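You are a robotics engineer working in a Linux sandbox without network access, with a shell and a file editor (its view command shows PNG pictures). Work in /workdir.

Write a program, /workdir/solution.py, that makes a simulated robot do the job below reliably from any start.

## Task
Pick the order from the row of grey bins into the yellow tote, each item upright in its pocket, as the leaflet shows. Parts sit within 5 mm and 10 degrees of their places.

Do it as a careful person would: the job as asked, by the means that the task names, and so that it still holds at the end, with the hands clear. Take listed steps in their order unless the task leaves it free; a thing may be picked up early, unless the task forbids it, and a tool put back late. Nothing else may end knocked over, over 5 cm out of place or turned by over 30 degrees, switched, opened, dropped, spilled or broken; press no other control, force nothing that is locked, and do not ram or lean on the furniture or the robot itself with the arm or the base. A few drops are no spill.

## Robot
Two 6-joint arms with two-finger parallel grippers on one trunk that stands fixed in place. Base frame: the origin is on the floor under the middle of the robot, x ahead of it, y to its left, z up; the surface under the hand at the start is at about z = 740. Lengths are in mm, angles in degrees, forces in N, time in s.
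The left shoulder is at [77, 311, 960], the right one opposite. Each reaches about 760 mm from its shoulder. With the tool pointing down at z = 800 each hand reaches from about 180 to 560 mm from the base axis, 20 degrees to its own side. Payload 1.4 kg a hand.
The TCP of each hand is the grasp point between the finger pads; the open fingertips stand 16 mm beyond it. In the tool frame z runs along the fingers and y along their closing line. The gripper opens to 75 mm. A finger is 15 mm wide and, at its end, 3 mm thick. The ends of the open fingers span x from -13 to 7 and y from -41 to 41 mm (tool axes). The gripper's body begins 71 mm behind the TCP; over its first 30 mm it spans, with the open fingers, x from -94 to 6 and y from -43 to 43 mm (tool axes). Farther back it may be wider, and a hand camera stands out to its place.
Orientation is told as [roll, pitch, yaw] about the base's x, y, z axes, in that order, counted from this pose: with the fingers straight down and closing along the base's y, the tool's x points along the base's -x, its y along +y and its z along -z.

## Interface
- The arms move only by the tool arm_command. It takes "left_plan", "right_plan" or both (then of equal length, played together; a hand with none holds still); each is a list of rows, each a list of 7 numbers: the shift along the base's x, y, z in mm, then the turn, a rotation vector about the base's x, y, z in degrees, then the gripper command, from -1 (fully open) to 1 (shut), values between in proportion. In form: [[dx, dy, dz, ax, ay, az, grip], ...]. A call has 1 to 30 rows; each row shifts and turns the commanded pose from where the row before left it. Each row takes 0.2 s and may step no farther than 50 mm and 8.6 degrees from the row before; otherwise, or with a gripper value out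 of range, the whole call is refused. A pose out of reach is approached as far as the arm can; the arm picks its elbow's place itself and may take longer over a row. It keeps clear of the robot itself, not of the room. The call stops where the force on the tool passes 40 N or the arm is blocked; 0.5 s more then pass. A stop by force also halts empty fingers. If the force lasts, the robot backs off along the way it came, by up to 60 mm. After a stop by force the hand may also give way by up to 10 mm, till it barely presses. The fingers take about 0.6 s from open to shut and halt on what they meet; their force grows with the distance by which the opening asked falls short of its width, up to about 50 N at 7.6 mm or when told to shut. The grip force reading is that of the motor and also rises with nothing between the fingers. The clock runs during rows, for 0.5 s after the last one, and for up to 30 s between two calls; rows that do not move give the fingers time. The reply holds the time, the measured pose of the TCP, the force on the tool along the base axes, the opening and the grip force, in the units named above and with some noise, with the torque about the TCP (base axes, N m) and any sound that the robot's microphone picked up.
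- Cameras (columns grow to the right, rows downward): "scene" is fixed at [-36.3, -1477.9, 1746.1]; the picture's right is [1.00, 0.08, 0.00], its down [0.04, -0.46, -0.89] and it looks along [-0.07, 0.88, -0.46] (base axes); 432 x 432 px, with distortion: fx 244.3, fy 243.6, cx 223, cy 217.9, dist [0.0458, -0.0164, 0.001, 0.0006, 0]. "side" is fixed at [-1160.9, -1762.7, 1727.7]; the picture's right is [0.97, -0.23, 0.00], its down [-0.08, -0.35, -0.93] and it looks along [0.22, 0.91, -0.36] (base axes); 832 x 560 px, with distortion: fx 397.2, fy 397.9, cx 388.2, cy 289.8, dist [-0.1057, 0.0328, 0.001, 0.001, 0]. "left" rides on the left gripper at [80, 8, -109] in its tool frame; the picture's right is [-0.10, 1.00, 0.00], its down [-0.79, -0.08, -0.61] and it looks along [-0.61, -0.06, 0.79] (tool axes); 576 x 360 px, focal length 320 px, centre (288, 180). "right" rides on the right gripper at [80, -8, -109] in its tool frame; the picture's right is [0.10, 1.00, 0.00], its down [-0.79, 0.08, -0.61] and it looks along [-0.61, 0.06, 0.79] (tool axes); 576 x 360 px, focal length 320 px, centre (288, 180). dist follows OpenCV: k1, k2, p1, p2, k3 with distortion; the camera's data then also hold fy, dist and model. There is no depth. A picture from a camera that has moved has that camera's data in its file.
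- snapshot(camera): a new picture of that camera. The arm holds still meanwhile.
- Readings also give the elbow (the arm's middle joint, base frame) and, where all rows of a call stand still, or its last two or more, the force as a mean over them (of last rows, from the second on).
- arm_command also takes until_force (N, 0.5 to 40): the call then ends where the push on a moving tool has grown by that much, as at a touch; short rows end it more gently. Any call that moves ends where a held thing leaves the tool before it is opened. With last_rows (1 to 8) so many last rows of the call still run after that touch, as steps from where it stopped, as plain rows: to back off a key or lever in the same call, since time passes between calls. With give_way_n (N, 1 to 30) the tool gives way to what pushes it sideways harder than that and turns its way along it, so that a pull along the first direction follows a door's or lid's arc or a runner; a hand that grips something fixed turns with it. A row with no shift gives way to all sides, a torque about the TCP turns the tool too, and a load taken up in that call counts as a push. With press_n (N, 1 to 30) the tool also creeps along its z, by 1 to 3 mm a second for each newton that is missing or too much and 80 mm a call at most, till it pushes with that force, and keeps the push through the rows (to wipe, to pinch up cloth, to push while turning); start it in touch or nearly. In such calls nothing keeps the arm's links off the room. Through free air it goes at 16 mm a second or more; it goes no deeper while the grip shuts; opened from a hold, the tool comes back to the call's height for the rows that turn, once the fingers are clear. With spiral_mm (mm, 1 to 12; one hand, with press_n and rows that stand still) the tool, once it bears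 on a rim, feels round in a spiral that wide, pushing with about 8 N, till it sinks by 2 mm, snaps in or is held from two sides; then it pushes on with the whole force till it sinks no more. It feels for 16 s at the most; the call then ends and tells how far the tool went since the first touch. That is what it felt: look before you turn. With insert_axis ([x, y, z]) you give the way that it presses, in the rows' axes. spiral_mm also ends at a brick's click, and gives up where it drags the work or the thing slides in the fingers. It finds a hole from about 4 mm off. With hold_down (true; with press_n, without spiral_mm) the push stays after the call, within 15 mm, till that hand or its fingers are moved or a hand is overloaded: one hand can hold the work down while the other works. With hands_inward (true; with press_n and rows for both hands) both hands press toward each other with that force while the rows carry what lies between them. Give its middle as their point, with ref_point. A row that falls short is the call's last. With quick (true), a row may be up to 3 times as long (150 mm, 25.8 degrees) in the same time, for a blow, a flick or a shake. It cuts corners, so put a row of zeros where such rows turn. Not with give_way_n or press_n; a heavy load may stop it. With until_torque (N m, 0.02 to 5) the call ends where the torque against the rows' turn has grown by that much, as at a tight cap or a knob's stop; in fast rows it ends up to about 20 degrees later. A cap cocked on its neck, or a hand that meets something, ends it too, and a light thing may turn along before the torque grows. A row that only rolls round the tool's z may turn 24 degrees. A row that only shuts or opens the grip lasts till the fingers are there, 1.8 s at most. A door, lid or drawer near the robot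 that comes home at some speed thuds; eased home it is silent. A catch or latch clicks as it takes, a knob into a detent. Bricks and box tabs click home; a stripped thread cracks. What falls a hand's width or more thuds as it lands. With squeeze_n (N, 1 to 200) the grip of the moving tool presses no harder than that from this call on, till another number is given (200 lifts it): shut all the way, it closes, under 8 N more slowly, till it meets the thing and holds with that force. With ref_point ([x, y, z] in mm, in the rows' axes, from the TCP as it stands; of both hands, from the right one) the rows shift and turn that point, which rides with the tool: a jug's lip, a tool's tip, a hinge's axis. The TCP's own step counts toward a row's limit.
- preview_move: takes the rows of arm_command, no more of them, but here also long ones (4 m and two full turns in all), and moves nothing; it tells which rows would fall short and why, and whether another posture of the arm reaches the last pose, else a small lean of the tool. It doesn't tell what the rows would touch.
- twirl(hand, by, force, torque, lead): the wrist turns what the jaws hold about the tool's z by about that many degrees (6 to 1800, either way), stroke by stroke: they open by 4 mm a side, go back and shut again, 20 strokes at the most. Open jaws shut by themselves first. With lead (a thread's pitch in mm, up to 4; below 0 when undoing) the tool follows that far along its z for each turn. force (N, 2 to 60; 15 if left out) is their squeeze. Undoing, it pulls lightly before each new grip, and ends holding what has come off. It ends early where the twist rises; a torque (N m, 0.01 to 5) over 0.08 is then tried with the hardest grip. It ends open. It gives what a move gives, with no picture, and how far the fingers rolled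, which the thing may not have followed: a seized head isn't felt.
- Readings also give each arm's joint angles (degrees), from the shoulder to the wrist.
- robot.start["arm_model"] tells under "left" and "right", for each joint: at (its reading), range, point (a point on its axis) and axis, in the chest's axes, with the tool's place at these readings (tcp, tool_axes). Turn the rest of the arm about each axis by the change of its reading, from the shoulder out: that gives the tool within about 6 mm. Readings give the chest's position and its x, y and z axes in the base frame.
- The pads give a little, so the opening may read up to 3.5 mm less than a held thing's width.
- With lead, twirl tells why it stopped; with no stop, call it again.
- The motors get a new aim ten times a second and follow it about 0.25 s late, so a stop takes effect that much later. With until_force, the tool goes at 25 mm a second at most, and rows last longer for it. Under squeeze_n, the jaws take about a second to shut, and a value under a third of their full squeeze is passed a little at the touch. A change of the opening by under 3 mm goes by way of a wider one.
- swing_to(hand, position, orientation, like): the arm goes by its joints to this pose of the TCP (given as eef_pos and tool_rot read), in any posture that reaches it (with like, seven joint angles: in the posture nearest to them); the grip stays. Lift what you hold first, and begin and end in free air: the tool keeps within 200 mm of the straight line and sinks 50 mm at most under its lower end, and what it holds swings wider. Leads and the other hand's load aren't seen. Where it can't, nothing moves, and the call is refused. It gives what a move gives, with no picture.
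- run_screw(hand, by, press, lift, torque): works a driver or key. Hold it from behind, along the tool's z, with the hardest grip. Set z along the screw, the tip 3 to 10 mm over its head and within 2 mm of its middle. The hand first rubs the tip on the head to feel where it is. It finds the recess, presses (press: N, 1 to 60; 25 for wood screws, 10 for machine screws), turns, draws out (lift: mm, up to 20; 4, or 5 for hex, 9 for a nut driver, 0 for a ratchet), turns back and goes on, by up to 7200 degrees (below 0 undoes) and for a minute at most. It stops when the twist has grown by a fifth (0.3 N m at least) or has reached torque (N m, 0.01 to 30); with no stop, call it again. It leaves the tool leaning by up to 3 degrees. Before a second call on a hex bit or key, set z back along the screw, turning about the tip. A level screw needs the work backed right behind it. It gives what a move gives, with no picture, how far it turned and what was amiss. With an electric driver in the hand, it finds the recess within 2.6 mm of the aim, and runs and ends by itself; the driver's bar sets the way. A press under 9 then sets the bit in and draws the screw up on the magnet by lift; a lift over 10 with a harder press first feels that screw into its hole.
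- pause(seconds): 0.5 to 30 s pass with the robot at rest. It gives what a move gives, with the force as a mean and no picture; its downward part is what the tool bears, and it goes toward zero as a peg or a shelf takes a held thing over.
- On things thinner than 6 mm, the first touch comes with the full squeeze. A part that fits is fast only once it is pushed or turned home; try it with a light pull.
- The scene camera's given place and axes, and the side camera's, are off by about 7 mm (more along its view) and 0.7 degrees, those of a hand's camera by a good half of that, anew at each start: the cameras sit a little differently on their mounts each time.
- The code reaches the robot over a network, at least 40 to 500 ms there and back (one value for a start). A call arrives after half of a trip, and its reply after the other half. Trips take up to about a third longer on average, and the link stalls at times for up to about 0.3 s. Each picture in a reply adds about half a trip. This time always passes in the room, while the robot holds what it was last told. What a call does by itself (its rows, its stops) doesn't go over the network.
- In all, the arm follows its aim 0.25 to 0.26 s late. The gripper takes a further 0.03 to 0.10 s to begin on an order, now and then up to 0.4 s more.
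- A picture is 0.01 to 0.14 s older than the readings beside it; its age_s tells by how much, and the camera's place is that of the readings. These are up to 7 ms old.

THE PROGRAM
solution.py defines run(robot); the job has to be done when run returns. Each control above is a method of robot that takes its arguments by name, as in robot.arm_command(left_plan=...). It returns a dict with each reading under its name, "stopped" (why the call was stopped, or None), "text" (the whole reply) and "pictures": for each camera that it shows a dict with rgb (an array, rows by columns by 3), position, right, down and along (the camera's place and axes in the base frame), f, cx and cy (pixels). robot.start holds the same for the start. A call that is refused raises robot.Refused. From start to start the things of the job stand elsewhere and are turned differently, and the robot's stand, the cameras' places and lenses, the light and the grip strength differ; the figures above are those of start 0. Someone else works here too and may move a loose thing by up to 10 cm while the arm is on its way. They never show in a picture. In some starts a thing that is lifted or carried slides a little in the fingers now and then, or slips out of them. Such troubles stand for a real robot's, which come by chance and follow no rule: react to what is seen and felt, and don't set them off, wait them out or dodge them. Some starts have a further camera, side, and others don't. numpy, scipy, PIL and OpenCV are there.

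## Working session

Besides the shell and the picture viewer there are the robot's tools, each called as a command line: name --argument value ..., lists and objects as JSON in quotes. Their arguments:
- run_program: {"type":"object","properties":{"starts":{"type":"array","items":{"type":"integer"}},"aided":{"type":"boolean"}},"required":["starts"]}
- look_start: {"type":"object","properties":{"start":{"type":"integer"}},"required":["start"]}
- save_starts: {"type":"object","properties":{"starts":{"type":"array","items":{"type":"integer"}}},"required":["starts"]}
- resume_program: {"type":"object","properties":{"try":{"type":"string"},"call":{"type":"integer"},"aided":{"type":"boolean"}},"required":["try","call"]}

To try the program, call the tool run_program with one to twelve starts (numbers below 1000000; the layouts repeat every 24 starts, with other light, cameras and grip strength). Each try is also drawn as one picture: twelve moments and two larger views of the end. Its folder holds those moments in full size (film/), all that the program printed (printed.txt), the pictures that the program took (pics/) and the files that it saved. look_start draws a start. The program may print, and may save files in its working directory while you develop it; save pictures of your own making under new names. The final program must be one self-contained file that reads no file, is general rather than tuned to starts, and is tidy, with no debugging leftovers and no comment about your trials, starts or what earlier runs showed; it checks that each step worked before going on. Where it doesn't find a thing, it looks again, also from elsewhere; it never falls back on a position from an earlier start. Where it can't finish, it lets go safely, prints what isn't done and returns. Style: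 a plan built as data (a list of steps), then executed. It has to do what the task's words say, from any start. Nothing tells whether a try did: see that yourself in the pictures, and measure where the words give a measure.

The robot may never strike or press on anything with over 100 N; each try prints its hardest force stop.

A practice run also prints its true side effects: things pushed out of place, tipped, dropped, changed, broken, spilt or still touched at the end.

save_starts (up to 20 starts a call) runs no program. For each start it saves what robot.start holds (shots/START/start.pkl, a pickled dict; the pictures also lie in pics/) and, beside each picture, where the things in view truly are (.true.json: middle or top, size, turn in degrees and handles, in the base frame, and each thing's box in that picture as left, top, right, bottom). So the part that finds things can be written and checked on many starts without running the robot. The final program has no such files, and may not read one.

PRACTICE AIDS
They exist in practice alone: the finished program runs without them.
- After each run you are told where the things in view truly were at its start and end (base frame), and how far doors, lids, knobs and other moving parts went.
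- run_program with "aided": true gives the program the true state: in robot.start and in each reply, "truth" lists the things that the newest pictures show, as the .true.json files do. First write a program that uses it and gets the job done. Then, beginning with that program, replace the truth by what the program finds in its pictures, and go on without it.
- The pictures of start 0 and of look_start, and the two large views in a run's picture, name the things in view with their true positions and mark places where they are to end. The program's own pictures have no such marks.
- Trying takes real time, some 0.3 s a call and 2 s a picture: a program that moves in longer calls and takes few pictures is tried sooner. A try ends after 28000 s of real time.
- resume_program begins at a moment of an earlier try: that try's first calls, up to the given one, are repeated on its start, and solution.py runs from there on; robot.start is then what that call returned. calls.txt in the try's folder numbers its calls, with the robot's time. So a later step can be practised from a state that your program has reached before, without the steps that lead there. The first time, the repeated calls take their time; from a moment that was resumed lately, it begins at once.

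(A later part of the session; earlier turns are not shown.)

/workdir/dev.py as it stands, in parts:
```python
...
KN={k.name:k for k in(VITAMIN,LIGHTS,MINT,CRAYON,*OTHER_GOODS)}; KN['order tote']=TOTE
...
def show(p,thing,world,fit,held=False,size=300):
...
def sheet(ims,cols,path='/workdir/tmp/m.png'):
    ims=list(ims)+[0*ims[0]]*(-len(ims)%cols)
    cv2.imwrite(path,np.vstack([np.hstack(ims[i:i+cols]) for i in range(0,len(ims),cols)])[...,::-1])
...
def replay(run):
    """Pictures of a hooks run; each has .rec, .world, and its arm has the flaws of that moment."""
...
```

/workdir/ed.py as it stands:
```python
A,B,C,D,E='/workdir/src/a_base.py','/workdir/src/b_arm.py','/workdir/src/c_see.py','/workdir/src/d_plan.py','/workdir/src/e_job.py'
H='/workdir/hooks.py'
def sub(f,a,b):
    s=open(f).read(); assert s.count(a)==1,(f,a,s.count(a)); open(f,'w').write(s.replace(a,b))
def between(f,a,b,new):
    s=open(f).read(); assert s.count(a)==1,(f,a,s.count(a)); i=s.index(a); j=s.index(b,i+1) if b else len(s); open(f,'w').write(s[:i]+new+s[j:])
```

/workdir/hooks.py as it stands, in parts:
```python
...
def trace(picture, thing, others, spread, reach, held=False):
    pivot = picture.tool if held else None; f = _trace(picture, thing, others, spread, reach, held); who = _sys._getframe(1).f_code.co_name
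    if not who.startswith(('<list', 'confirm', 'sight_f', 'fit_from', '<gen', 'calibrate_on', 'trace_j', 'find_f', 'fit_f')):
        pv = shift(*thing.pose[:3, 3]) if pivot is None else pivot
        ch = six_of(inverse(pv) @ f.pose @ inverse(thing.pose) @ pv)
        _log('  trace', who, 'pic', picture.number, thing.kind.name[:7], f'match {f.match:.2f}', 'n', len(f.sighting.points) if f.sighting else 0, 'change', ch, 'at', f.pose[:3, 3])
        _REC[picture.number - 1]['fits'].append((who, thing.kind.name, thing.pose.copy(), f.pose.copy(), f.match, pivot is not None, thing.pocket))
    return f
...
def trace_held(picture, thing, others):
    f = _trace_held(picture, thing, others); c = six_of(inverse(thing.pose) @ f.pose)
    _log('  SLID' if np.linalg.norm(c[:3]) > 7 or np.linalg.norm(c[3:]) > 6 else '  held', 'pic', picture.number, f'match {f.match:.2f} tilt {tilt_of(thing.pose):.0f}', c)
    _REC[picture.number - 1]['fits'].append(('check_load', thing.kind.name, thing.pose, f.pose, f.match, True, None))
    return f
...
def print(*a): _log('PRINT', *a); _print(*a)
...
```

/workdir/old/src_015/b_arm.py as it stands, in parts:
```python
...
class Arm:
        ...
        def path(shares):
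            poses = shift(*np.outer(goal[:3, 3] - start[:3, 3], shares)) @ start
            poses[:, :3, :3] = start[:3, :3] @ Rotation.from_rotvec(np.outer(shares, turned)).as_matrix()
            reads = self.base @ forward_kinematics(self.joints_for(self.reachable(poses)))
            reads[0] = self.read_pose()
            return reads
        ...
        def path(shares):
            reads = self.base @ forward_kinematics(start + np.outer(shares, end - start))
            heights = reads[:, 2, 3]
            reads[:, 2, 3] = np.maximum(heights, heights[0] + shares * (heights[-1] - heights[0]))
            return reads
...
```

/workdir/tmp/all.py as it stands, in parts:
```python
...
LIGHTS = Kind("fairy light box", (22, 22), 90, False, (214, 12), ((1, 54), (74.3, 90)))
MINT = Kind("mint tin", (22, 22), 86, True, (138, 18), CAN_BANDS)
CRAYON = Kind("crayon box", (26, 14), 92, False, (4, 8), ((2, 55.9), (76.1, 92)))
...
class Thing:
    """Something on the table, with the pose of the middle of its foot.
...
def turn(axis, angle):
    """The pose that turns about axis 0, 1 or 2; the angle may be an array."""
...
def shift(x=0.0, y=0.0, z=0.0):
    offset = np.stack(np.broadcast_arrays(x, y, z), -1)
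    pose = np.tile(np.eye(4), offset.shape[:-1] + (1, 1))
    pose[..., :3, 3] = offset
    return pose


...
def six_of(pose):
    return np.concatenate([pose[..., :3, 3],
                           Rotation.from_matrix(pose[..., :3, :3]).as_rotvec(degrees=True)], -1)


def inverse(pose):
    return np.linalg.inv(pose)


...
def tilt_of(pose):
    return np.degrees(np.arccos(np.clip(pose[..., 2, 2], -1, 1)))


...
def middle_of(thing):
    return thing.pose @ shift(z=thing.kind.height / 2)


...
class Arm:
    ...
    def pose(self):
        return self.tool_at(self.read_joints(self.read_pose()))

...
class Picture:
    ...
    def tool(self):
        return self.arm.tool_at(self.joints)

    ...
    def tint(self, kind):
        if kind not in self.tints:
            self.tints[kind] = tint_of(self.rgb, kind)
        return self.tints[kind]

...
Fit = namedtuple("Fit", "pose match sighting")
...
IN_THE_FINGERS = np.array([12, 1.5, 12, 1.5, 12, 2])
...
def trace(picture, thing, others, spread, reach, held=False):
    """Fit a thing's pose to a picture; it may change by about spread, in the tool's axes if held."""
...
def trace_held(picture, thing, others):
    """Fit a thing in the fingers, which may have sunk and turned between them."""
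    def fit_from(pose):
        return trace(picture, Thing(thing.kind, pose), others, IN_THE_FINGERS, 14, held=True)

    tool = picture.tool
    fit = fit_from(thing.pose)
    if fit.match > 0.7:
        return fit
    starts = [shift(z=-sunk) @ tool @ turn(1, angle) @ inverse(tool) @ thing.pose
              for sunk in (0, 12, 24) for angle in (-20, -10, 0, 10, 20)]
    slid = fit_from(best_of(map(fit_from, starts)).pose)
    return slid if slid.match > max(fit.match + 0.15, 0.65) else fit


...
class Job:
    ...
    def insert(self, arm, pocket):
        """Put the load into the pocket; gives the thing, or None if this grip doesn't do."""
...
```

resume_program --try "022_start12" --call 424 --aided true

```text
start 12: the program ran to its end; ended at 1104 s after 211 calls; force stops 0; side effects: none; picture: runs/025_start12/film.png
truly, at the start (base frame, mm): order tote middle [663.0, -3.0, 762.0], turned -88.0 degrees; mint tin middle [383.0, -75.0, 787.0], turned -91.0 degrees; mint tin middle [471.0, -173.0, 787.0], turned -144.0 degrees; vitamin jar middle [577.0, 399.0, 783.0], turned 170.0 degrees; crayon box middle [520.0, -371.0, 790.0], turned -98.0 degrees; crayon box middle [645.0, -322.0, 786.0], turned -66.0 degrees; vitamin jar middle [373.0, 329.0, 787.0], turned -94.0 degrees; vitamin jar middle [576.0, 241.0, 783.0], turned 99.0 degrees; mint tin middle [451.0, -67.0, 787.0], turned -36.0 degrees; fairy light box middle [462.0, 140.0, 789.0], turned -17.0 degrees; fairy light box middle [394.0, 185.0, 789.0], turned 91.0 degrees; liquorice tin middle [391.0, -160.0, 787.0], turned -131.0 degrees; zinc jar middle [373.0, 415.0, 787.0], turned -70.0 degrees; third pick bin middle [421.0, -111.0, 772.0], turned -83.0 degrees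; first pick bin middle [407.0, 374.0, 772.0], turned -91.0 degrees; bulb box middle [464.0, 78.0, 783.0], turned -88.0 degrees
truly, at the end (base frame, mm): order tote middle [627.0, 0.0, 762.0], turned -86.0 degrees; mint tin middle [574.0, 134.0, 789.0], turned 15.0 degrees; mint tin middle [669.0, 3.0, 789.0], turned -146.0 degrees; vitamin jar middle [664.0, 73.0, 789.0], turned 127.0 degrees; crayon box middle [594.0, -139.0, 792.0], turned -87.0 degrees; crayon box middle [589.0, -70.0, 792.0], turned -86.0 degrees; vitamin jar middle [583.0, -4.0, 789.0], turned -95.0 degrees; vitamin jar middle [661.0, 142.0, 789.0], turned 90.0 degrees; mint tin middle [581.0, 66.0, 789.0], turned -92.0 degrees; fairy light box middle [678.0, -134.0, 791.0], turned -86.0 degrees; fairy light box middle [674.0, -66.0, 791.0], turned 94.0 degrees; zinc jar middle [373.0, 415.0, 787.0], turned -70.0 degrees; first pick bin middle [407.0, 374.0, 772.0], turned -91.0 degrees; fourth pick bin middle [515.0, -438.0, 772.0], turned -80.0 degrees; chalk box middle [554.0, -476.0, 786.0], turned -76.0 degrees; liquorice tin middle [394.0, -162.0, 787.0], turned -130.0 degrees
left 0
```

```bash
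cd /workdir && sed -n '/mint tin 3/,/crayon box 1/p' runs/025_start12/log.txt | grep -v "trace look_at\|trace find_tote\|fit_fallen\|take_stock\|refresh" | cut -c1-190 | head -50
```

```text
[ 45   814] fill ========= mint tin 3
[ 45   814] choose_thing min/FALLEN90(388,-107,-27|0.00) (-2, -1) cpu 0.0
[ 55   848] find_again min/FALLEN90(386,-108,-27|0.00) [ 424.4 -127.   769.3] [ 8.9 -4.5  0. ] cpu 1.7
[ 55   848] choose_grip (-2, -1) right Grip(lean=100, depth=15, quarter=0, short=np.float64(10.832885283134289)) False cpu 1.5
[ 55   848]   stance cost 19.8 open 58.0 rise 0.0 [ 449.5 -139.5  780.2] hd -27 lean 10 clear [-1.2] room 39.5
[ 59   856]   trace aim_at pic 17 mint ti match 0.97 n 91 change [-1.8  0.2 -1.8  0.1  0.2  0.5] at [ 384.2 -107.6  767.5]
[ 61   859] settle r miss [-0.5 -0.2 -0.7] [ 0.2 -0.  -0.2] F [1.7, 1.1, 0.3] q [20. 44. 77. 58. -6. 44.] cpu 0.0
[ 62   863] feel_to near r miss [-0.3 -0.9  3.7] [ 0.5  0.3 -0.3] F [-4.3, -1.9, 5.8] q [20. 49. 80. 50. -6. 44.] cpu 0.0
[ 64   865] settle r miss [ 0.   0.4 -0.8] [-0.1  0.2 -0.1] F [-4.7, -2.0, 4.7] q [20. 49. 81. 48. -5. 44.] cpu 0.0
[ 65   867] set_fingers r 0.0 43.0 29.0 cpu 0.0
[ 66   869] bring_over 1 109 0 None cpu 0.0
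[ 66   869] bring_over 1 109 0 None cpu 0.0
[ 69   874]   SLID pic 18 match 0.65 tilt 90 [-3.  -2.2 -2.1 -2.1  9.6  0. ]
[ 72   877]   held pic 19 match 0.55 tilt 90 [ 1.7  1.   1.5  1.9 -1.7 -0.3]
[ 73   885] feel_to near r miss [-2.9  0.5  0.5] [-0.2  0.1  0.5] F [-0.4, -0.4, 0.2] q [-31.  36.  93.  57. -19.  90.] cpu 0.0
[ 75   885]   held pic 20 match 0.59 tilt 90 [ 2.5  0.6  2.4  1.6 -1.9 -0.3]
[ 75   885] bring_over 1 40 90 cost 0.2 open 53.0 rise 0.0 [ 379.6 -520.6  780.6] hd -122 lean 20 clear [23.1] room 27.9 cpu 2.5
[ 76   888] settle r miss [0.3 1.2 0.7] [-0.4 -0.1  0.1] F [0.6, -0.5, 1.5] q [-30.  40.  94.  52. -19.  90.] cpu 0.0
[ 77   889] feel_to near r miss [-1.4 -1.2  1.3] [ 0.1 -0.4  0.1] F [0.2, -0.2, 2.6] q [-30.  42.  95.  49. -19.  90.] cpu 0.0
[ 78   891] set_fingers r 53.0 52.8 0.0 cpu 0.0
[ 79   893] stand_aside min/FALLEN90(415,-459,-132|0.00) cpu 3.9
[ 79   893] choose_thing min/FALLEN90(415,-459,-132|0.00) (-2, -1) cpu 0.0
[ 88   902] find_again min/FALLEN92(414,-462,59|0.00) [ 391.7 -498.6  767.9] [-5.1 -8.6 -0.3] cpu 2.5
[ 88   902] choose_grip (-2, -1) right Grip(lean=70, depth=15, quarter=0, short=np.float64(10.336618828644992)) True cpu 0.5
[ 88   902]   stance cost 0.3 open 66.0 rise 0.0 [ 377.3 -522.9  777.5] hd -121 lean 22 clear [18.2] room 34.5
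[ 92   910]   trace aim_at pic 24 mint ti match 0.82 n 107 change [-0.9  0.8 -3.   0.  -0.1 -0.5] at [ 412.8 -460.9  766.1]
[ 93   912] settle r miss [ 0.5 -0.9 -0.4] [0.2 0.2 0.1] F [-0.3, 0.0, 1.0] q [-47.  44.  85.  63.  22.  71.] cpu 0.0
[ 94   916] feel_to near r miss [ 0.8 -1.7 -0.8] [-0.2  0.1 -0.2] F [0.7, -0.1, 1.2] q [-47.  51.  88.  52.  22.  71.] cpu 0.0
[ 97   919] settle r miss [ 0.6  0.6 -0.5] [-0.1 -0.   0.1] F [2.4, -3.1, -2.5] q [-47.  50.  89.  52.  22.  72.] cpu 0.0
[ 98   922] set_fingers r 0.0 43.0 29.5 cpu 0.0
[102   930]   held pic 25 match 0.52 tilt 1 [ 5.1 -0.4  1.8 -0.  -3.2 -1.2]
[103   936] feel_to near r miss [ 1.3 -2.3 -0.5] [ 0.2  0.1 -0.2] F [-2.0, -1.5, 0.3] q [ 47.  69.  49.   4. -39.  16.] cpu 0.0
[105   936]   held pic 26 match 0.48 tilt 0 [ 4.7 -0.6  1.8 -0.6 -2.4 -0.6]
[105   936] bring_over 3 1 0 cost 3.2 open 53.0 rise 0.0 [566.6 133.8 815.7] hd 5 lean 70 clear [4.9] room 19.0 cpu 1.1
[105   936]   trace lower_into pic 26 tote match 0.00 n 0 change [ 0.  0. -0. -0.  0.  0.] at [630.3   0.2 739.7]
[108   940] settle r miss [0.2 0.1 0.3] [-0.  -0.2  0. ] F [0.9, -0.3, -2.8] q [ 47.  70.  49.   2. -39.  16.] cpu 0.0
[109   942] feel_to SHORT 5 r miss [ 0.2 -0.4  5.4] [-0.  -0.4  0.2] F [-0.7, -1.0, 0.1] q [ 47.  71.  50.   0. -39.  16.] cpu 0.0
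[110   944] feel_to SHORT 11 r miss [ 2.4  2.4 10.4] [-0.  -1.7  1.1] F [-0.6, -1.3, 3.8] q [ 47.  72.  51.  -3. -39.  16.] cpu 0.0
[110   944] lower_into False cpu 0.1
[118   955]   held pic 28 match 0.52 tilt 2 [ 5.  -0.6  1.7 -0.3 -3.1 -1. ]
[119   960] feel_to near r miss [ 0.7 -0.2  2.4] [-0.  -0.1  0.1] F [-0.9, -1.4, 0.8] q [ 47.  68.  49.   4. -39.  17.] cpu 0.0
[121   960]   held pic 29 match 0.50 tilt 0 [ 5.6 -0.4  1.8 -0.3 -3.7 -0.8]
[121   960] bring_over 3 1 0 cost 7.1 open 53.0 rise 0.0 [565.  134.6 816.7] hd 4 lean 70 clear [6.9] room 19.4 cpu 1.1
[121   960]   trace lower_into pic 29 tote match 0.00 n 0 change [ 0. -0.  0. -0.  0. -0.] at [628.5   1.  740.6]
[122   962] settle r miss [0.  0.7 0.4] [-0.1 -0.1  0.1] F [0.9, 0.1, 1.3] q [ 47.  69.  49.   3. -39.  17.] cpu 0.0
[123   964] feel_to near r miss [-0.3 -0.6  2.8] [-0.1 -0.4  0.3] F [-1.0, -0.2, 2.1] q [ 47.  71.  51.  -0. -39.  17.] cpu 0.0
[124   965]    reply stopped in row 1 (right hand): the force on the tool changed by as much as was asked; the commanded pose now lies on the row's line, as far along as t
[125   967] feel_to SHORT 9 r miss [1.9 0.6 8.9] [ 0.5 -0.8  0.3] F [-10.5, -7.0, 5.0] q [ 47.  72.  50.  -1. -40.  17.] cpu 0.0
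[126   968] feel_to SHORT 12 r miss [ 3.5  0.1 11.5] [ 0.3 -1.6  1.1] F [-5.6, -2.1, 9.2] q [ 47.  72.  50.  -4. -40.  16.] cpu 0.0
[126   968] lower_into False cpu 0.1
```

View /workdir/runs/025_start12/film.png

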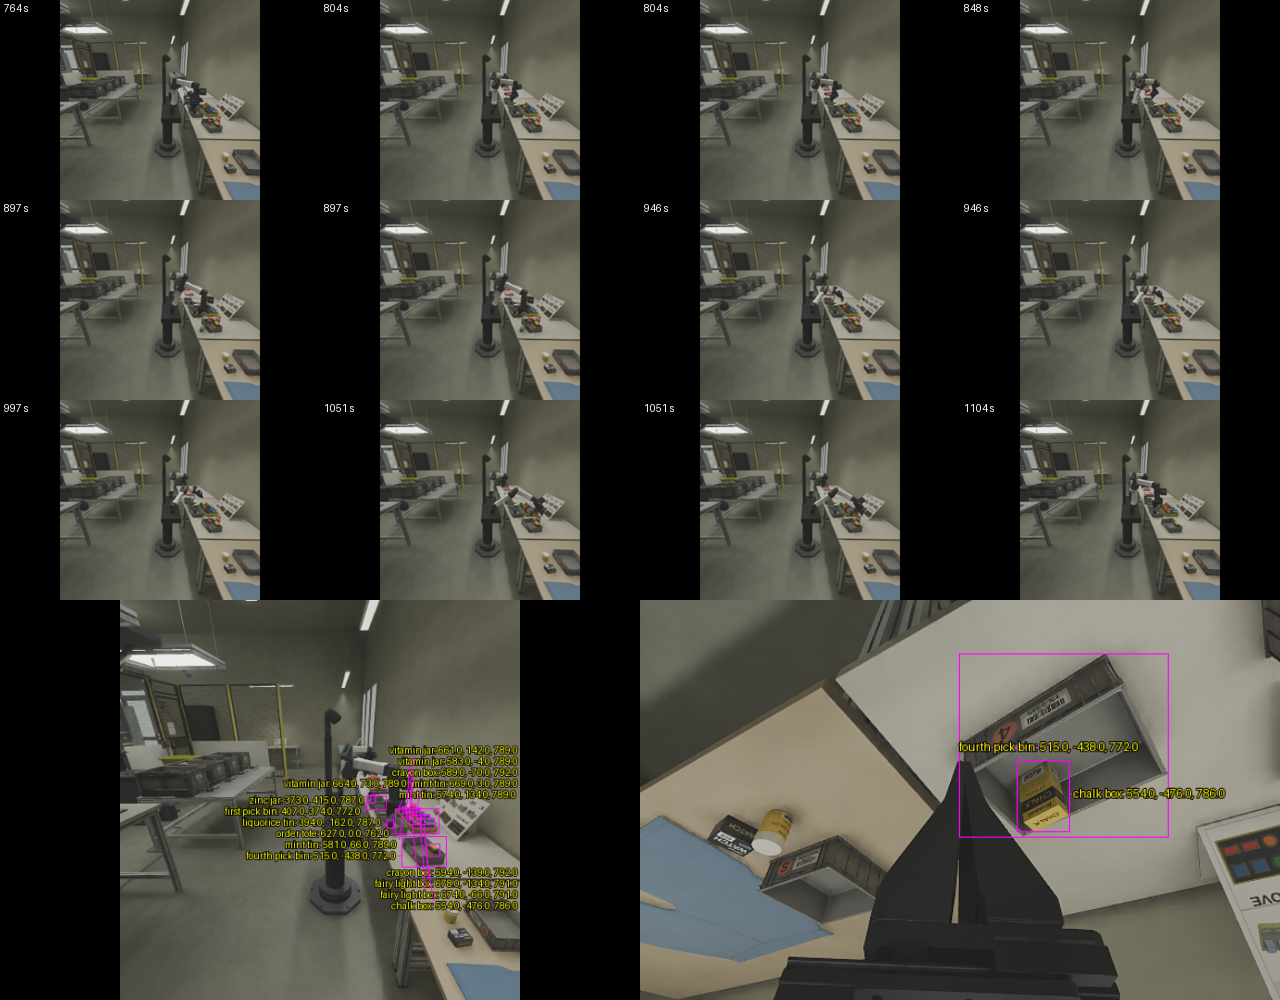

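```bash
cd /workdir && cat > t77.py <<'EOF'
# t77.py RUN pics: in-hand fits
from dev import *
g=replay(sys.argv[1]); ims=[]
for n in map(int,sys.argv[2:]):
    p=g(n); k,h=p.rec['hold']; t=Thing(KN[k],p.tool@inverse(h)); f=trace_held(p,t,p.world)
    tr=[x for x in p.rec['truth'] if x['name']==k]; tr=min(tr,key=lambda x:np.linalg.norm(np.array(x['centre'])-middle_of(t)[:3,3]))
    print(n,f'{f.match:.2f}','known',middle_of(t)[:3,3]-tr['centre'],round(float(tilt_of(t.pose))),'fit',middle_of(Thing(t.kind,f.pose))[:3,3]-tr['centre'],round(float(tilt_of(f.pose))),'true tilt',tr['tilt'])
    ims.append(show(p,t,p.world,f,True,330))
sheet(ims,4)
EOF
python3 t77.py 025_start12 18 19 25 26 28 29 31 32; sed -n '/mint tin 3/,/crayon box 1/p' runs/025_start12/log.txt | grep -v "trace look_at\|trace find_tote\|fit_fallen\|take_stock\|refresh" | cut -c1-150 | tail -n +51
```

```text
18 0.63 known [2.1 1.8 6.3] 90 fit [3.  4.5 2. ] 99 true tilt 90
19 0.55 known [3.4 3.5 1.1] 90 fit [3.3 3.4 0.5] 90 true tilt 81
25 0.53 known [-1.7  2.2 -2.2] 1 fit [ 1.   2.2 -0.6] 1 true tilt 1
26 0.49 known [-2.8  0.9 -3.4] 0 fit [-0.   0.9 -1.7] 2 true tilt 2
28 0.52 known [-2.3  2.7 -2.5] 2 fit [ 0.5  2.7 -0.9] 2 true tilt 2
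29 0.50 known [-3.9  2.  -3.4] 0 fit [-1.1  2.  -1.7] 3 true tilt 2
31 0.56 known [ 1.4  3.5 -3.4] 1 fit [-0.3  2.6 -1.7] 8 true tilt 8
32 0.53 known [ 1.   1.8 -4.9] 0 fit [-0.1  1.  -3.1] 6 true tilt 7
[134   980]   SLID pic 31 match 0.55 tilt 1 [-6.9 -1.8  2.  -1.4  6.8 -0.6]
[135   986] feel_to SHORT 5 r miss [3.  0.2 3.6] [-0.1 -0.2 -0. ] F [-0.4, -0.4, 0.9] q [ 47.  69.  48.   5. -39.  16.] cpu 0.0
[137   986]   held pic 32 match 0.54 tilt 0 [-5.5 -1.6  2.  -1.2  5.7 -0.7]
[137   986] bring_over 3 1 0 cost 12.3 open 53.0 rise 0.0 [565.6 134.2 817.1] hd 4 lean 70 clear [6.3] room 19.2 cpu 1.4
[137   986]   trace lower_into pic 32 tote match 0.00 n 0 change [ 0.  0.  0. -0.  0.  0.] at [629.    0.6 740.9]
[138   988] settle r miss [ 0.1 -0.6  0.5] [-0.2 -0.1 -0.1] F [-2.3, -1.1, 0.0] q [ 47.  69.  50.   3. -39.  16.] cpu 0.0
[139   990] feel_to near r miss [-1.5 -0.4  1.1] [-0.  -0.1  0.2] F [-3.2, -3.6, 1.4] q [ 47.  71.  51.   0. -39.  17.] cpu 0.0
[140   992] feel_to SHORT 5 r miss [1.2 2.1 4. ] [-0.1 -0.6  0.7] F [-0.6, -0.3, 1.2] q [ 47.  72.  50.  -1. -39.  17.] cpu 0.0
[141   993] feel_to near r miss [ 0.4 -1.1 -1.1] [ 0.1 -0.1  0.1] F [-2.3, -2.4, 1.3] q [ 47.  74.  50.  -3. -39.  17.] cpu 0.0
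[141   993] lower_into True cpu 0.1
[142   995] set_fingers r 53.0 53.0 0.2 cpu 0.0
[142   995] insert True cpu 4.1
[146  1000]   trace sits_right pic 33 mint ti match 0.67 n 60 change [-1.   1.  -1.6  0.4  0.6 -0.1] at [573.9 136.6 744.7]
[146  1000] fill ========= crayon box 1
```

View /workdir/tmp/m.png

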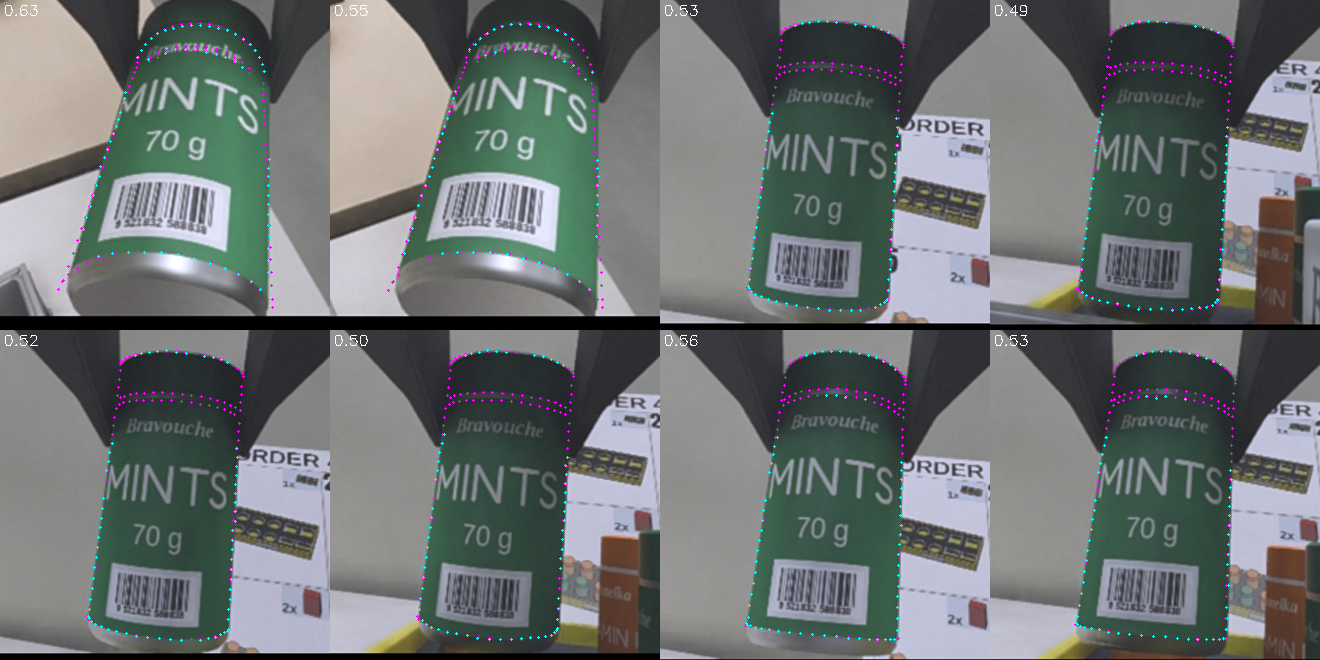

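```bash
cd /workdir && cat > t78.py <<'EOF'
# in-hand fit vs truth over runs
from dev import *
import dev
rows=[]
for run in sorted(r.split('/')[1] for a in sys.argv[1:] for r in glob.glob(f'runs/{a}_*/rec.pkl')):
    g=replay(run)
    for rec in g.d['rec']:
        if not rec['hold'] or not any(f[0]=='check_load' for f in rec['fits']): continue
        p=g(rec['n']); k,h=rec['hold']; t=Thing(KN[k],p.tool@inverse(h)); f=trace_held(p,t,p.world)
        tr=[x for x in rec['truth'] if x['name']==k]
        if not tr: continue
        tr=min(tr,key=lambda x:np.linalg.norm(np.array(x['centre'])-middle_of(t)[:3,3]))
        e=lambda P:(np.linalg.norm(middle_of(Thing(t.kind,P))[:3,3]-tr['centre']),abs(tilt_of(P)-tr['tilt']))
        rows.append((run,rec['n'],k,180-tilt_of(h),f.match,*e(t.pose),*e(f.pose)))
for k in sorted({r[2] for r in rows}):
    a=np.array([r[3:] for r in rows if r[2]==k]); print(k,len(a),'match q',np.quantile(a[:,1],[0,.05,.25,.5]).round(2)*100,'fit err q50/95/max',np.quantile(a[:,4],[.5,.95,1]),np.quantile(a[:,5],[.5,.95,1]))
for r in rows:
    if r[4]<.65 or r[7]>6 or r[8]>3.5: print(r[0],r[1],r[2][:4],f'lean {r[3]:.0f} m {r[4]:.2f}',np.array(r[5:]))
EOF
python3 t78.py 022 025
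```

```text
crayon box 42 match q [52. 65. 81. 91.] fit err q50/95/max [ 2.3  5.2 52.4] [0.6 1.6 3.3]
fairy light box 33 match q [74. 77. 86. 90.] fit err q50/95/max [ 2.4  8.4 10. ] [0.5 2.3 2.9]
mint tin 58 match q [31. 39. 56. 71.] fit err q50/95/max [ 3.   7.8 25.2] [ 0.7  9.6 15.3]
vitamin jar 48 match q [57. 65. 73. 75.] fit err q50/95/max [1.8 5.3 7.6] [0.6 1.5 2.7]
022_start1 39 vita lean 55 m 0.64 [3.2 0.2 1.8 1.2]
022_start1 74 mint lean 20 m 0.65 [2.5 0.7 3.6 1.4]
022_start1 80 mint lean 39 m 0.58 [4.7 0.  4.8 4.1]
022_start1 81 mint lean 40 m 0.58 [8.2 1.  2.8 1.9]
022_start12 39 fair lean 50 m 0.79 [8.3 0.6 8.3 0.2]
022_start12 40 fair lean 50 m 0.84 [10.2  0.9 10.   2.1]
022_start12 44 fair lean 60 m 0.80 [9.5 0.3 8.6 0.3]
022_start12 67 mint lean 60 m 0.53 [ 8.5  0.6  6.8 15.3]
022_start26 49 mint lean 55 m 0.65 [3.7 0.4 2.2 0.7]
022_start26 62 mint lean 45 m 0.35 [7.1 0.6 7.8 7.6]
022_start31 58 mint lean 42 m 0.31 [17.3 19.1 25.2 11.2]
022_start31 59 mint lean 42 m 0.34 [17.9 19.8 15.9 15.3]
022_start35 43 vita lean 50 m 0.57 [1.5 0.1 1.2 1. ]
022_start35 44 vita lean 50 m 0.57 [2.4 0.2 2.4 1.5]
022_start35 63 mint lean 55 m 0.39 [0.7 0.2 1.8 0.3]
022_start35 64 mint lean 55 m 0.56 [0.8 0.1 2.5 4.8]
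022_start35 69 mint lean 55 m 0.44 [7.2 0.7 2.2 3. ]
022_start35 70 mint lean 55 m 0.44 [7.  0.7 4.  0.2]
022_start35 75 mint lean 48 m 0.66 [4.5 2.9 3.1 3.5]
022_start38 61 mint lean 60 m 0.59 [6.1 0.8 3.5 0.2]
022_start38 69 cray lean 68 m 0.54 [4.6 0.6 1.8 0.7]
022_start38 70 cray lean 69 m 0.52 [5.6 0.3 0.9 1.1]
022_start38 71 cray lean 68 m 0.80 [34.7  0.5 52.4  0.2]
022_start38 72 cray lean 69 m 0.70 [36.7  0.6 38.4  2. ]
022_start5 23 vita lean 50 m 0.80 [9.9 0.  7.6 0.2]
022_start5 28 vita lean 40 m 0.74 [9.7 0.8 6.8 0.3]
022_start5 58 mint lean 35 m 0.75 [9.2 0.8 8.  0.2]
025_start12 18 mint lean 100 m 0.63 [6.9 0.5 5.7 9.1]
025_start12 19 mint lean 110 m 0.55 [5.  9.2 4.7 9.3]
025_start12 20 mint lean 110 m 0.59 [3.  9.  1.6 7.3]
025_start12 25 mint lean 70 m 0.53 [3.5 0.3 2.5 0.4]
025_start12 26 mint lean 70 m 0.49 [4.5 1.6 1.9 0.4]
025_start12 28 mint lean 70 m 0.52 [4.4 0.4 2.9 0.3]
025_start12 29 mint lean 70 m 0.50 [5.5 1.9 2.8 1.3]
025_start12 31 mint lean 70 m 0.56 [5.1 6.9 3.1 0.2]
025_start12 32 mint lean 70 m 0.53 [5.3 6.8 3.3 1.5]
```

```bash
cd /workdir && cat > t79.py <<'EOF'
from dev import *
CASES=[('022_start31',58),('022_start26',62),('022_start35',63),('022_start35',69),('022_start12',67),('022_start1',80)]
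ims=[];ims2=[]
for run,n in CASES:
    p=replay(run)(n); k,h=p.rec['hold']; t=Thing(KN[k],p.tool@inverse(h)); f=trace_held(p,t,p.world)
    ims.append(show(p,t,p.world,f,True,250))
    import copy; q=copy.copy(p); tn=p.tint(t.kind); print(np.quantile(tn[tn>2],[.25,.5,.9])); q.rgb=np.dstack([tn*8]*3); ims2.append(show(q,t,p.world,Fit(f.pose,0,None),True,250))
sheet(ims+ims2,6)
EOF
python3 t79.py
```

```text
[16.1 31.  40.2]
[ 6.4  8.8 15.9]
[11.5 13.9 16.7]
[ 6.3  8.3 11.7]
[ 5.8  9.2 13.8]
[ 6.2 11.4 14.7]
```

View /workdir/tmp/m.png

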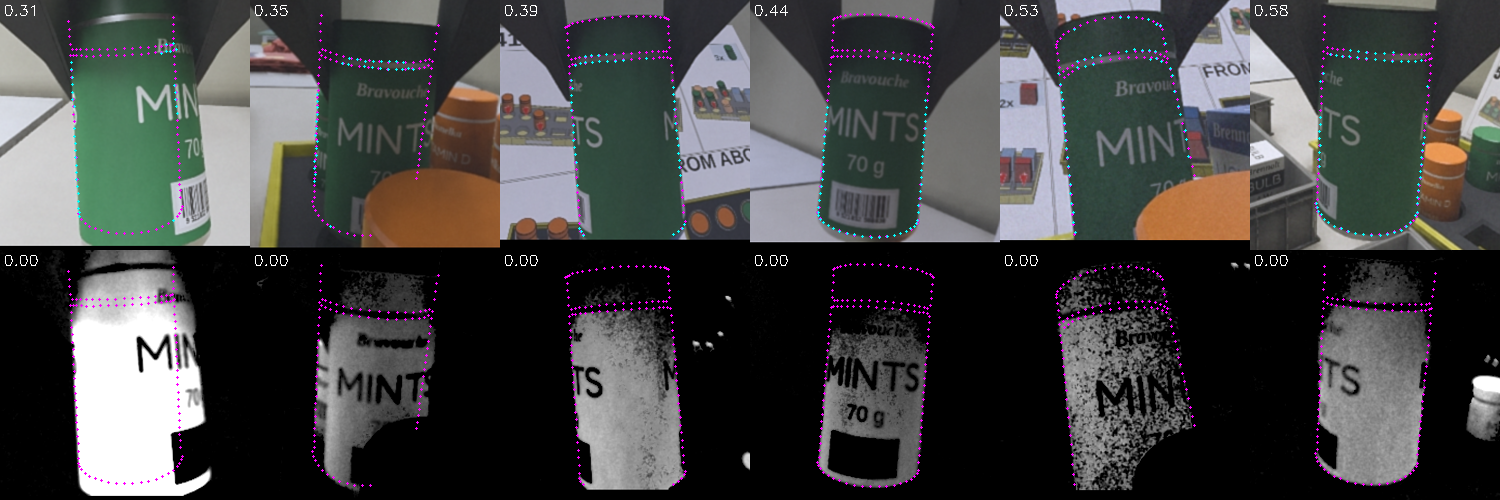

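```bash
cd /workdir && cat > /tmp/e8.py <<'EOF'
import sys,re; sys.path.insert(0,'/workdir')
from ed import *
sub(A,'(138, 18)','(148, 33)')
sub(C,'''    starts = [shift(z=-sunk) @ tool @ turn(1, angle) @ inverse(tool) @ thing.pose
              for sunk in (0, 12, 24) for angle in (-20, -10, 0, 10, 20)]
''','''    starts = [tool @ shift(x, 0.0, z) @ turn(1, angle) @ inverse(tool) @ thing.pose
              for x in (-16, 0, 16) for z in (-6, 8, 22) for angle in (-20, -10, 0, 10, 20)]
''')
EOF
python3 /tmp/e8.py; python3 t79.py; python3 t78.py 022 025 | grep -i mint; grep -h SLID runs/0{15,16,17,18,19,20,21,22}_*/log.txt | cut -c13-100 | head -30
```

```text
[13.5 29.1 39.8]
[ 5.9  8.5 15.6]
[11.1 14.2 16.9]
[ 6.3  8.6 11.7]
[ 8.1 11.1 14.3]
[ 4.8 10.5 14.4]
mint tin 58 match q [30. 54. 64. 75.] fit err q50/95/max [ 2.9  6.5 26. ] [ 0.5  8.4 17.4]
022_start1 74 mint lean 20 m 0.63 [2.5 0.7 3.5 1.5]
022_start1 80 mint lean 39 m 0.61 [4.7 0.  4.  3.4]
022_start1 81 mint lean 40 m 0.62 [8.2 1.  3.  1.9]
022_start12 67 mint lean 60 m 0.85 [8.5 0.6 6.1 0.9]
022_start26 62 mint lean 45 m 0.62 [7.1 0.6 2.8 0.1]
022_start31 58 mint lean 42 m 0.30 [17.3 19.1 25.2 17.4]
022_start31 59 mint lean 42 m 0.30 [17.9 19.8 26.  17. ]
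022_start35 63 mint lean 55 m 0.59 [0.7 0.2 1.2 0.1]
022_start35 64 mint lean 55 m 0.62 [0.8 0.1 1.5 0.4]
022_start35 69 mint lean 55 m 0.56 [7.2 0.7 2.1 2.7]
022_start35 70 mint lean 55 m 0.42 [7.  0.7 3.2 0.4]
022_start38 60 mint lean 60 m 0.70 [7.4 1.4 6.3 0.2]
022_start5 58 mint lean 35 m 0.73 [9.2 0.8 7.4 0.4]
025_start12 19 mint lean 110 m 0.63 [5.  9.2 3.8 8.3]
025_start12 20 mint lean 110 m 0.58 [3.  9.  2.9 8.7]
025_start12 26 mint lean 70 m 0.58 [4.5 1.6 1.7 2.6]
025_start12 28 mint lean 70 m 0.64 [4.4 0.4 2.7 0. ]
025_start12 29 mint lean 70 m 0.58 [5.5 1.9 3.  1.6]
025_start12 32 mint lean 70 m 0.64 [5.3 6.8 3.3 1.3]
  SLID pic 78 match 0.15 px 7.3 n 4895 [ 0.8  1.3  7.2 -0.2  9.1 -2.1]
  SLID pic 79 match 0.19 px 7.6 n 4895 [  8.2   4.5  -2.9  -6.9   8.4 -14.7]
  SLID pic 30 match 0.45 px 3.1 n 3274 [ 3.2  0.5  1.5 -1.4  9.6  0.8]
  SLID pic 44 match 0.92 px 4.9 n 252 [ 1.  -3.5 -2.5  7.2  2.4 -2.3]
  SLID pic 45 match 0.81 px 12.6 n 252 [  9.5   4.7 -11.9  -2.2   6.    3.8]
  SLID pic 47 match 0.82 px 5.3 n 252 [ 5.5 -0.7  2.1  0.7 18.4 -0.8]
  SLID pic 48 match 0.82 px 7.2 n 252 [ 5.8  1.4  0.1  1.   5.8 -0. ]
  SLID pic 49 match 0.82 px 3.2 n 252 [-2.  -1.   0.6 -2.8 -6.3 -0.4]
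  SLID pic 50 match 0.81 px 17.4 n 252 [16.1  1.6  1.9 -0.5 28.2  1.5]
  SLID pic 51 match 0.82 px 10.7 n 252 [-2.2  0.4 -3.9 -0.5 -2.5  1.1]
  SLID pic 52 match 0.82 px 6.9 n 252 [-0.3  1.4 -4.5  1.  -3.6 -0.5]
  SLID pic 53 match 0.82 px 6.2 n 252 [17.9  0.3 -5.2 -0.5 25.3  0.8]
  SLID pic 54 match 0.82 px 32.3 n 252 [ 39.1   3.5 -12.6  -0.1  39.9   1. ]
  SLID pic 55 match 0.81 px 13.2 n 252 [ 2.6  1.4  8.5  0.4 20.5  0.7]
  SLID pic 28 match 0.77 tilt 3 [ 1.9  0.3 -7.   0.  -0.1 -0.5]
  SLID pic 62 match 0.63 tilt 2 [ 6.9 -0.2 -8.1  0.3  6.8 -0.1]
  SLID pic 36 match 0.73 tilt 2 [-4.   1.  -1.8  1.   6.1 -0.5]
  SLID pic 59 match 0.78 tilt 3 [ 12.1  -0.1 -16.8  -0.6  -9.4   1.2]
  SLID pic 89 match 0.78 tilt 3 [ 0.2 10.6 -6.6  7.  -0.3 -0.6]
  SLID pic 55 match 0.60 tilt 0 [ 2.6  1.1 -5.9  0.8  7.9 -1.1]
  SLID pic 58 match 0.28 tilt 1 [ 6.7  4.8 -3.6  1.8  3.2  0. ]
  SLID pic 59 match 0.34 tilt 0 [-10.2   2.8  -3.6   0.8  11.9  -0.2]
  SLID pic 68 match 0.69 tilt 1 [-23.2   1.3   9.1   0.8  18.8  -0.6]
  SLID pic 70 match 0.72 tilt 0 [  1.3  -0.  -37.1  -0.2  -0.2   0.4]
  SLID pic 58 match 0.71 tilt 2 [ 5.5  1.  -6.8  1.2  6.6 -0.8]
  SLID pic 91 match 0.83 tilt 0 [ 0.1  4.2 -5.7  3.8 -0.2  0.1]grep: runs/017_*/log.txt: No such file or directory
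grep: runs/018_*/log.txt: No such file or directory
grep: runs/019_*/log.txt: No such file or directory
grep: runs/020_*/log.txt: No such file or directory
```

View /workdir/tmp/m.png

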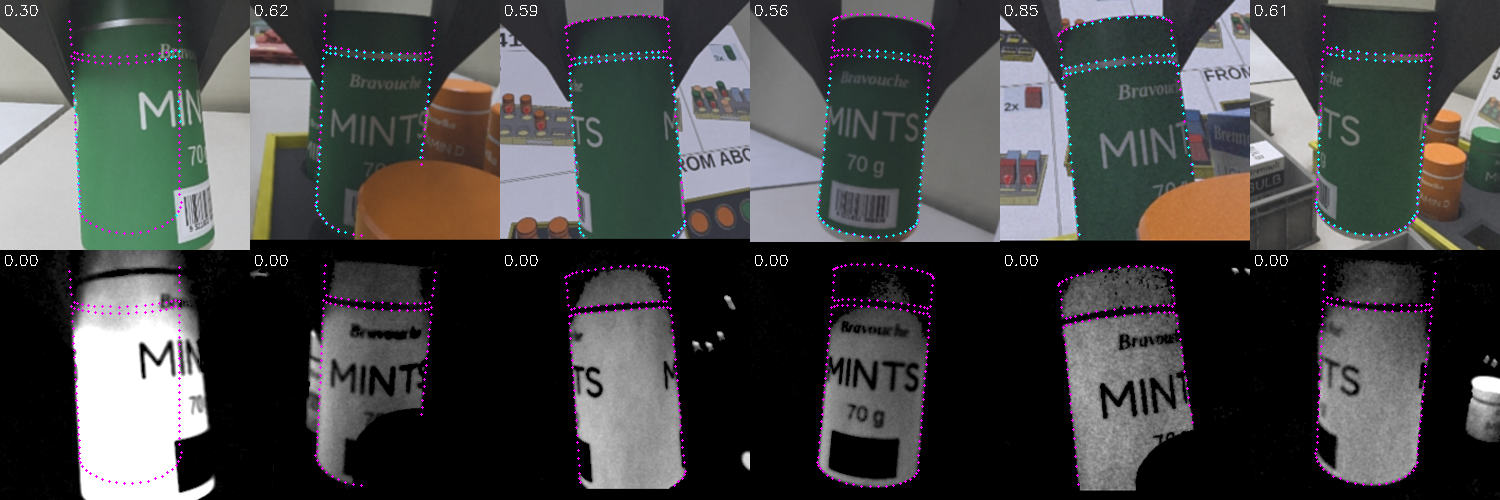

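```bash
cd /workdir && grep -n -B9 -A16 "pic 58 " runs/022_start31/log.txt | grep -v "look_at\|find_tote" | cut -c1-170 | head -30; cat > t80.py <<'EOF'
from dev import *
p=replay('022_start31')(58); k,h=p.rec['hold']; t=Thing(KN[k],p.tool@inverse(h)); tool=p.tool
tr=min([x for x in p.rec['truth'] if x['name']==k],key=lambda x:np.linalg.norm(np.array(x['centre'])-middle_of(t)[:3,3])); print(tr)
for a in (-19,19):
    q=tool@turn(1,a)@inverse(tool)@t.pose; d=np.array(tr['centre'])-middle_of(Thing(t.kind,q))[:3,3]; f=trace(p,Thing(t.kind,shift(*d)@q),p.world,IN_THE_FINGERS,14,True)
    print(a,d,d@tool[:3,:3],f.match,six_of(inverse(tool)@f.pose@inverse(t.pose)@tool))
EOF
python3 t80.py
```

```text
194-[282   544] feel_to SHORT 4 l miss [-0.1  0.6  4.3] [ 0.2 -0.   0.2] F [-0.3, 0.2, -0.7] q [-11.  43.  81.  16. -14.  12.] cpu 0.0
195-[284   544]   held pic 57 match 0.61 tilt 0 [ 0.   0.3 -0.1  0.3 -0.1 -0.6]
196-[284   544] bring_over insert cost 0.2 open 53.0 rise 0.0 [598.1 166.3 811.3] hd -27 lean 42 clear [14.9] room 55.1 cpu 5.9
197-[284   544]   trace lower_into pic 57 tote match 1.00 n 101 change [-0.5  0.2 -0.5  0.  -0.  -0.1] at [651.4  93.5 739.5]
198-[288   552] settle l miss [-1.3 -0.4 -2.7] [-0.2  0.3 -0.3] F [-0.2, 0.3, -2.2] q [-11.  44.  83.  14. -13.  11.] cpu 0.1
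199-[289   554] feel_to SHORT 5 l miss [ 1.2 -0.2  4.7] [ 0.  -0.4 -0.1] F [1.5, 0.1, 1.4] q [-11.  45.  84.  11. -14.  12.] cpu 0.0
200-[290   556] feel_to SHORT 21 l miss [13.6 -7.3 14.6] [ 0.3 -4.2  0.8] F [0.1, -1.0, 7.4] q [-11.  47.  85.   3. -15.  11.] cpu 0.0
201-[290   556] lower_into False cpu 0.2
202-[291   558] PRINT put mint tin 2 into its pocket: the left arm did not arrive (it fell short)
203:[295   562]   SLID pic 58 match 0.28 tilt 1 [ 6.7  4.8 -3.6  1.8  3.2  0. ]
204-[296   569] feel_to near l miss [-0.2 -0.2  3.5] [-0.1  0.1  0. ] F [-3.6, -0.6, -0.2] q [17. 36. 94.  9.  2. -4.] cpu 0.0
205-[298   569]   SLID pic 59 match 0.34 tilt 0 [-10.2   2.8  -3.6   0.8  11.9  -0.2]
206-[298   569] bring_over stand cost 0.0 open 53.0 rise 0.0 [560.3 451.3 805.2] hd 22 lean 42 clear [28.] room 67.7 cpu 2.5
207-[299   573] settle l miss [0.9 0.5 0.9] [ 0.1 -0.6 -0.2] F [0.6, 0.1, 0.4] q [17. 40. 97.  2.  1. -4.] cpu 0.0
208-[300   575] feel_to near l miss [2.4 0.2 2.1] [ 0.  -0.6 -0.1] F [0.9, -0.2, 0.1] q [17. 42. 98. -1.  2. -4.] cpu 0.0
209-[301   576] set_fingers l 53.0 53.0 0.1 cpu 0.0
210-[302   578] stand_aside min(573,455,20|0.88) cpu 3.2
211-[327   603]   shots 5
213-[346   629] take_stock tot(651,93,-89|0.00) vit(693,162,-89|1.04) vit(692,231,-89|0.90) vit(608,92,-89|0.95) fai(696,-45,-89|1.03) fai(695,24,-89|1.02) min(694,93,-89
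214-[346   629] fill ========= mint tin
215-[349   650] refresh min(538,438,14|0.83) loose 4 cpu 0.4
216-[349   650] choose_grip (-1, -1) left Grip(lean=35, depth=25, quarter=0) True cpu 0.3
217-[349   650]   stance take cost 0.1 open 66.0 rise 0.0 [537.7 438.4 801. ] hd 14 lean 35 clear [14.] room 66.7
218-[353   656]   trace aim_at pic 74 mint ti match 0.92 n 79 change [ 2.4  0.9 -2.   0.1 -0.  -0.4] at [539.8 439.8 738. ]
219-[354   658] settle l miss [-0.4 -0.7 -1.2] [-0.2 -0.3 -0.1] F [0.6, -0.1, 1.0] q [17. 36. 93. 17. -3.  3.] cpu 0.0
{'name': 'mint tin', 'centre': [552.0, 450.0, 923.0], 'size': [44.0, 44.0, 86.0], 'yaw': -92.0, 'tilt': 20, 'foot_top_z': [873.0, 973.0]}
-19 [-22.1  -7.7   0.3] [ 17.3   0.9 -15.6] 0.3541666666666667 [ 14.7   0.9  -4.3  -2.2 -13.3   2.5]
19 [-8.5 -2.4  6.8] [  2.1   0.9 -11. ] 0.6206896551724138 [-0.5 -0.4 -9.4 -0.7 23.   1.8]
```

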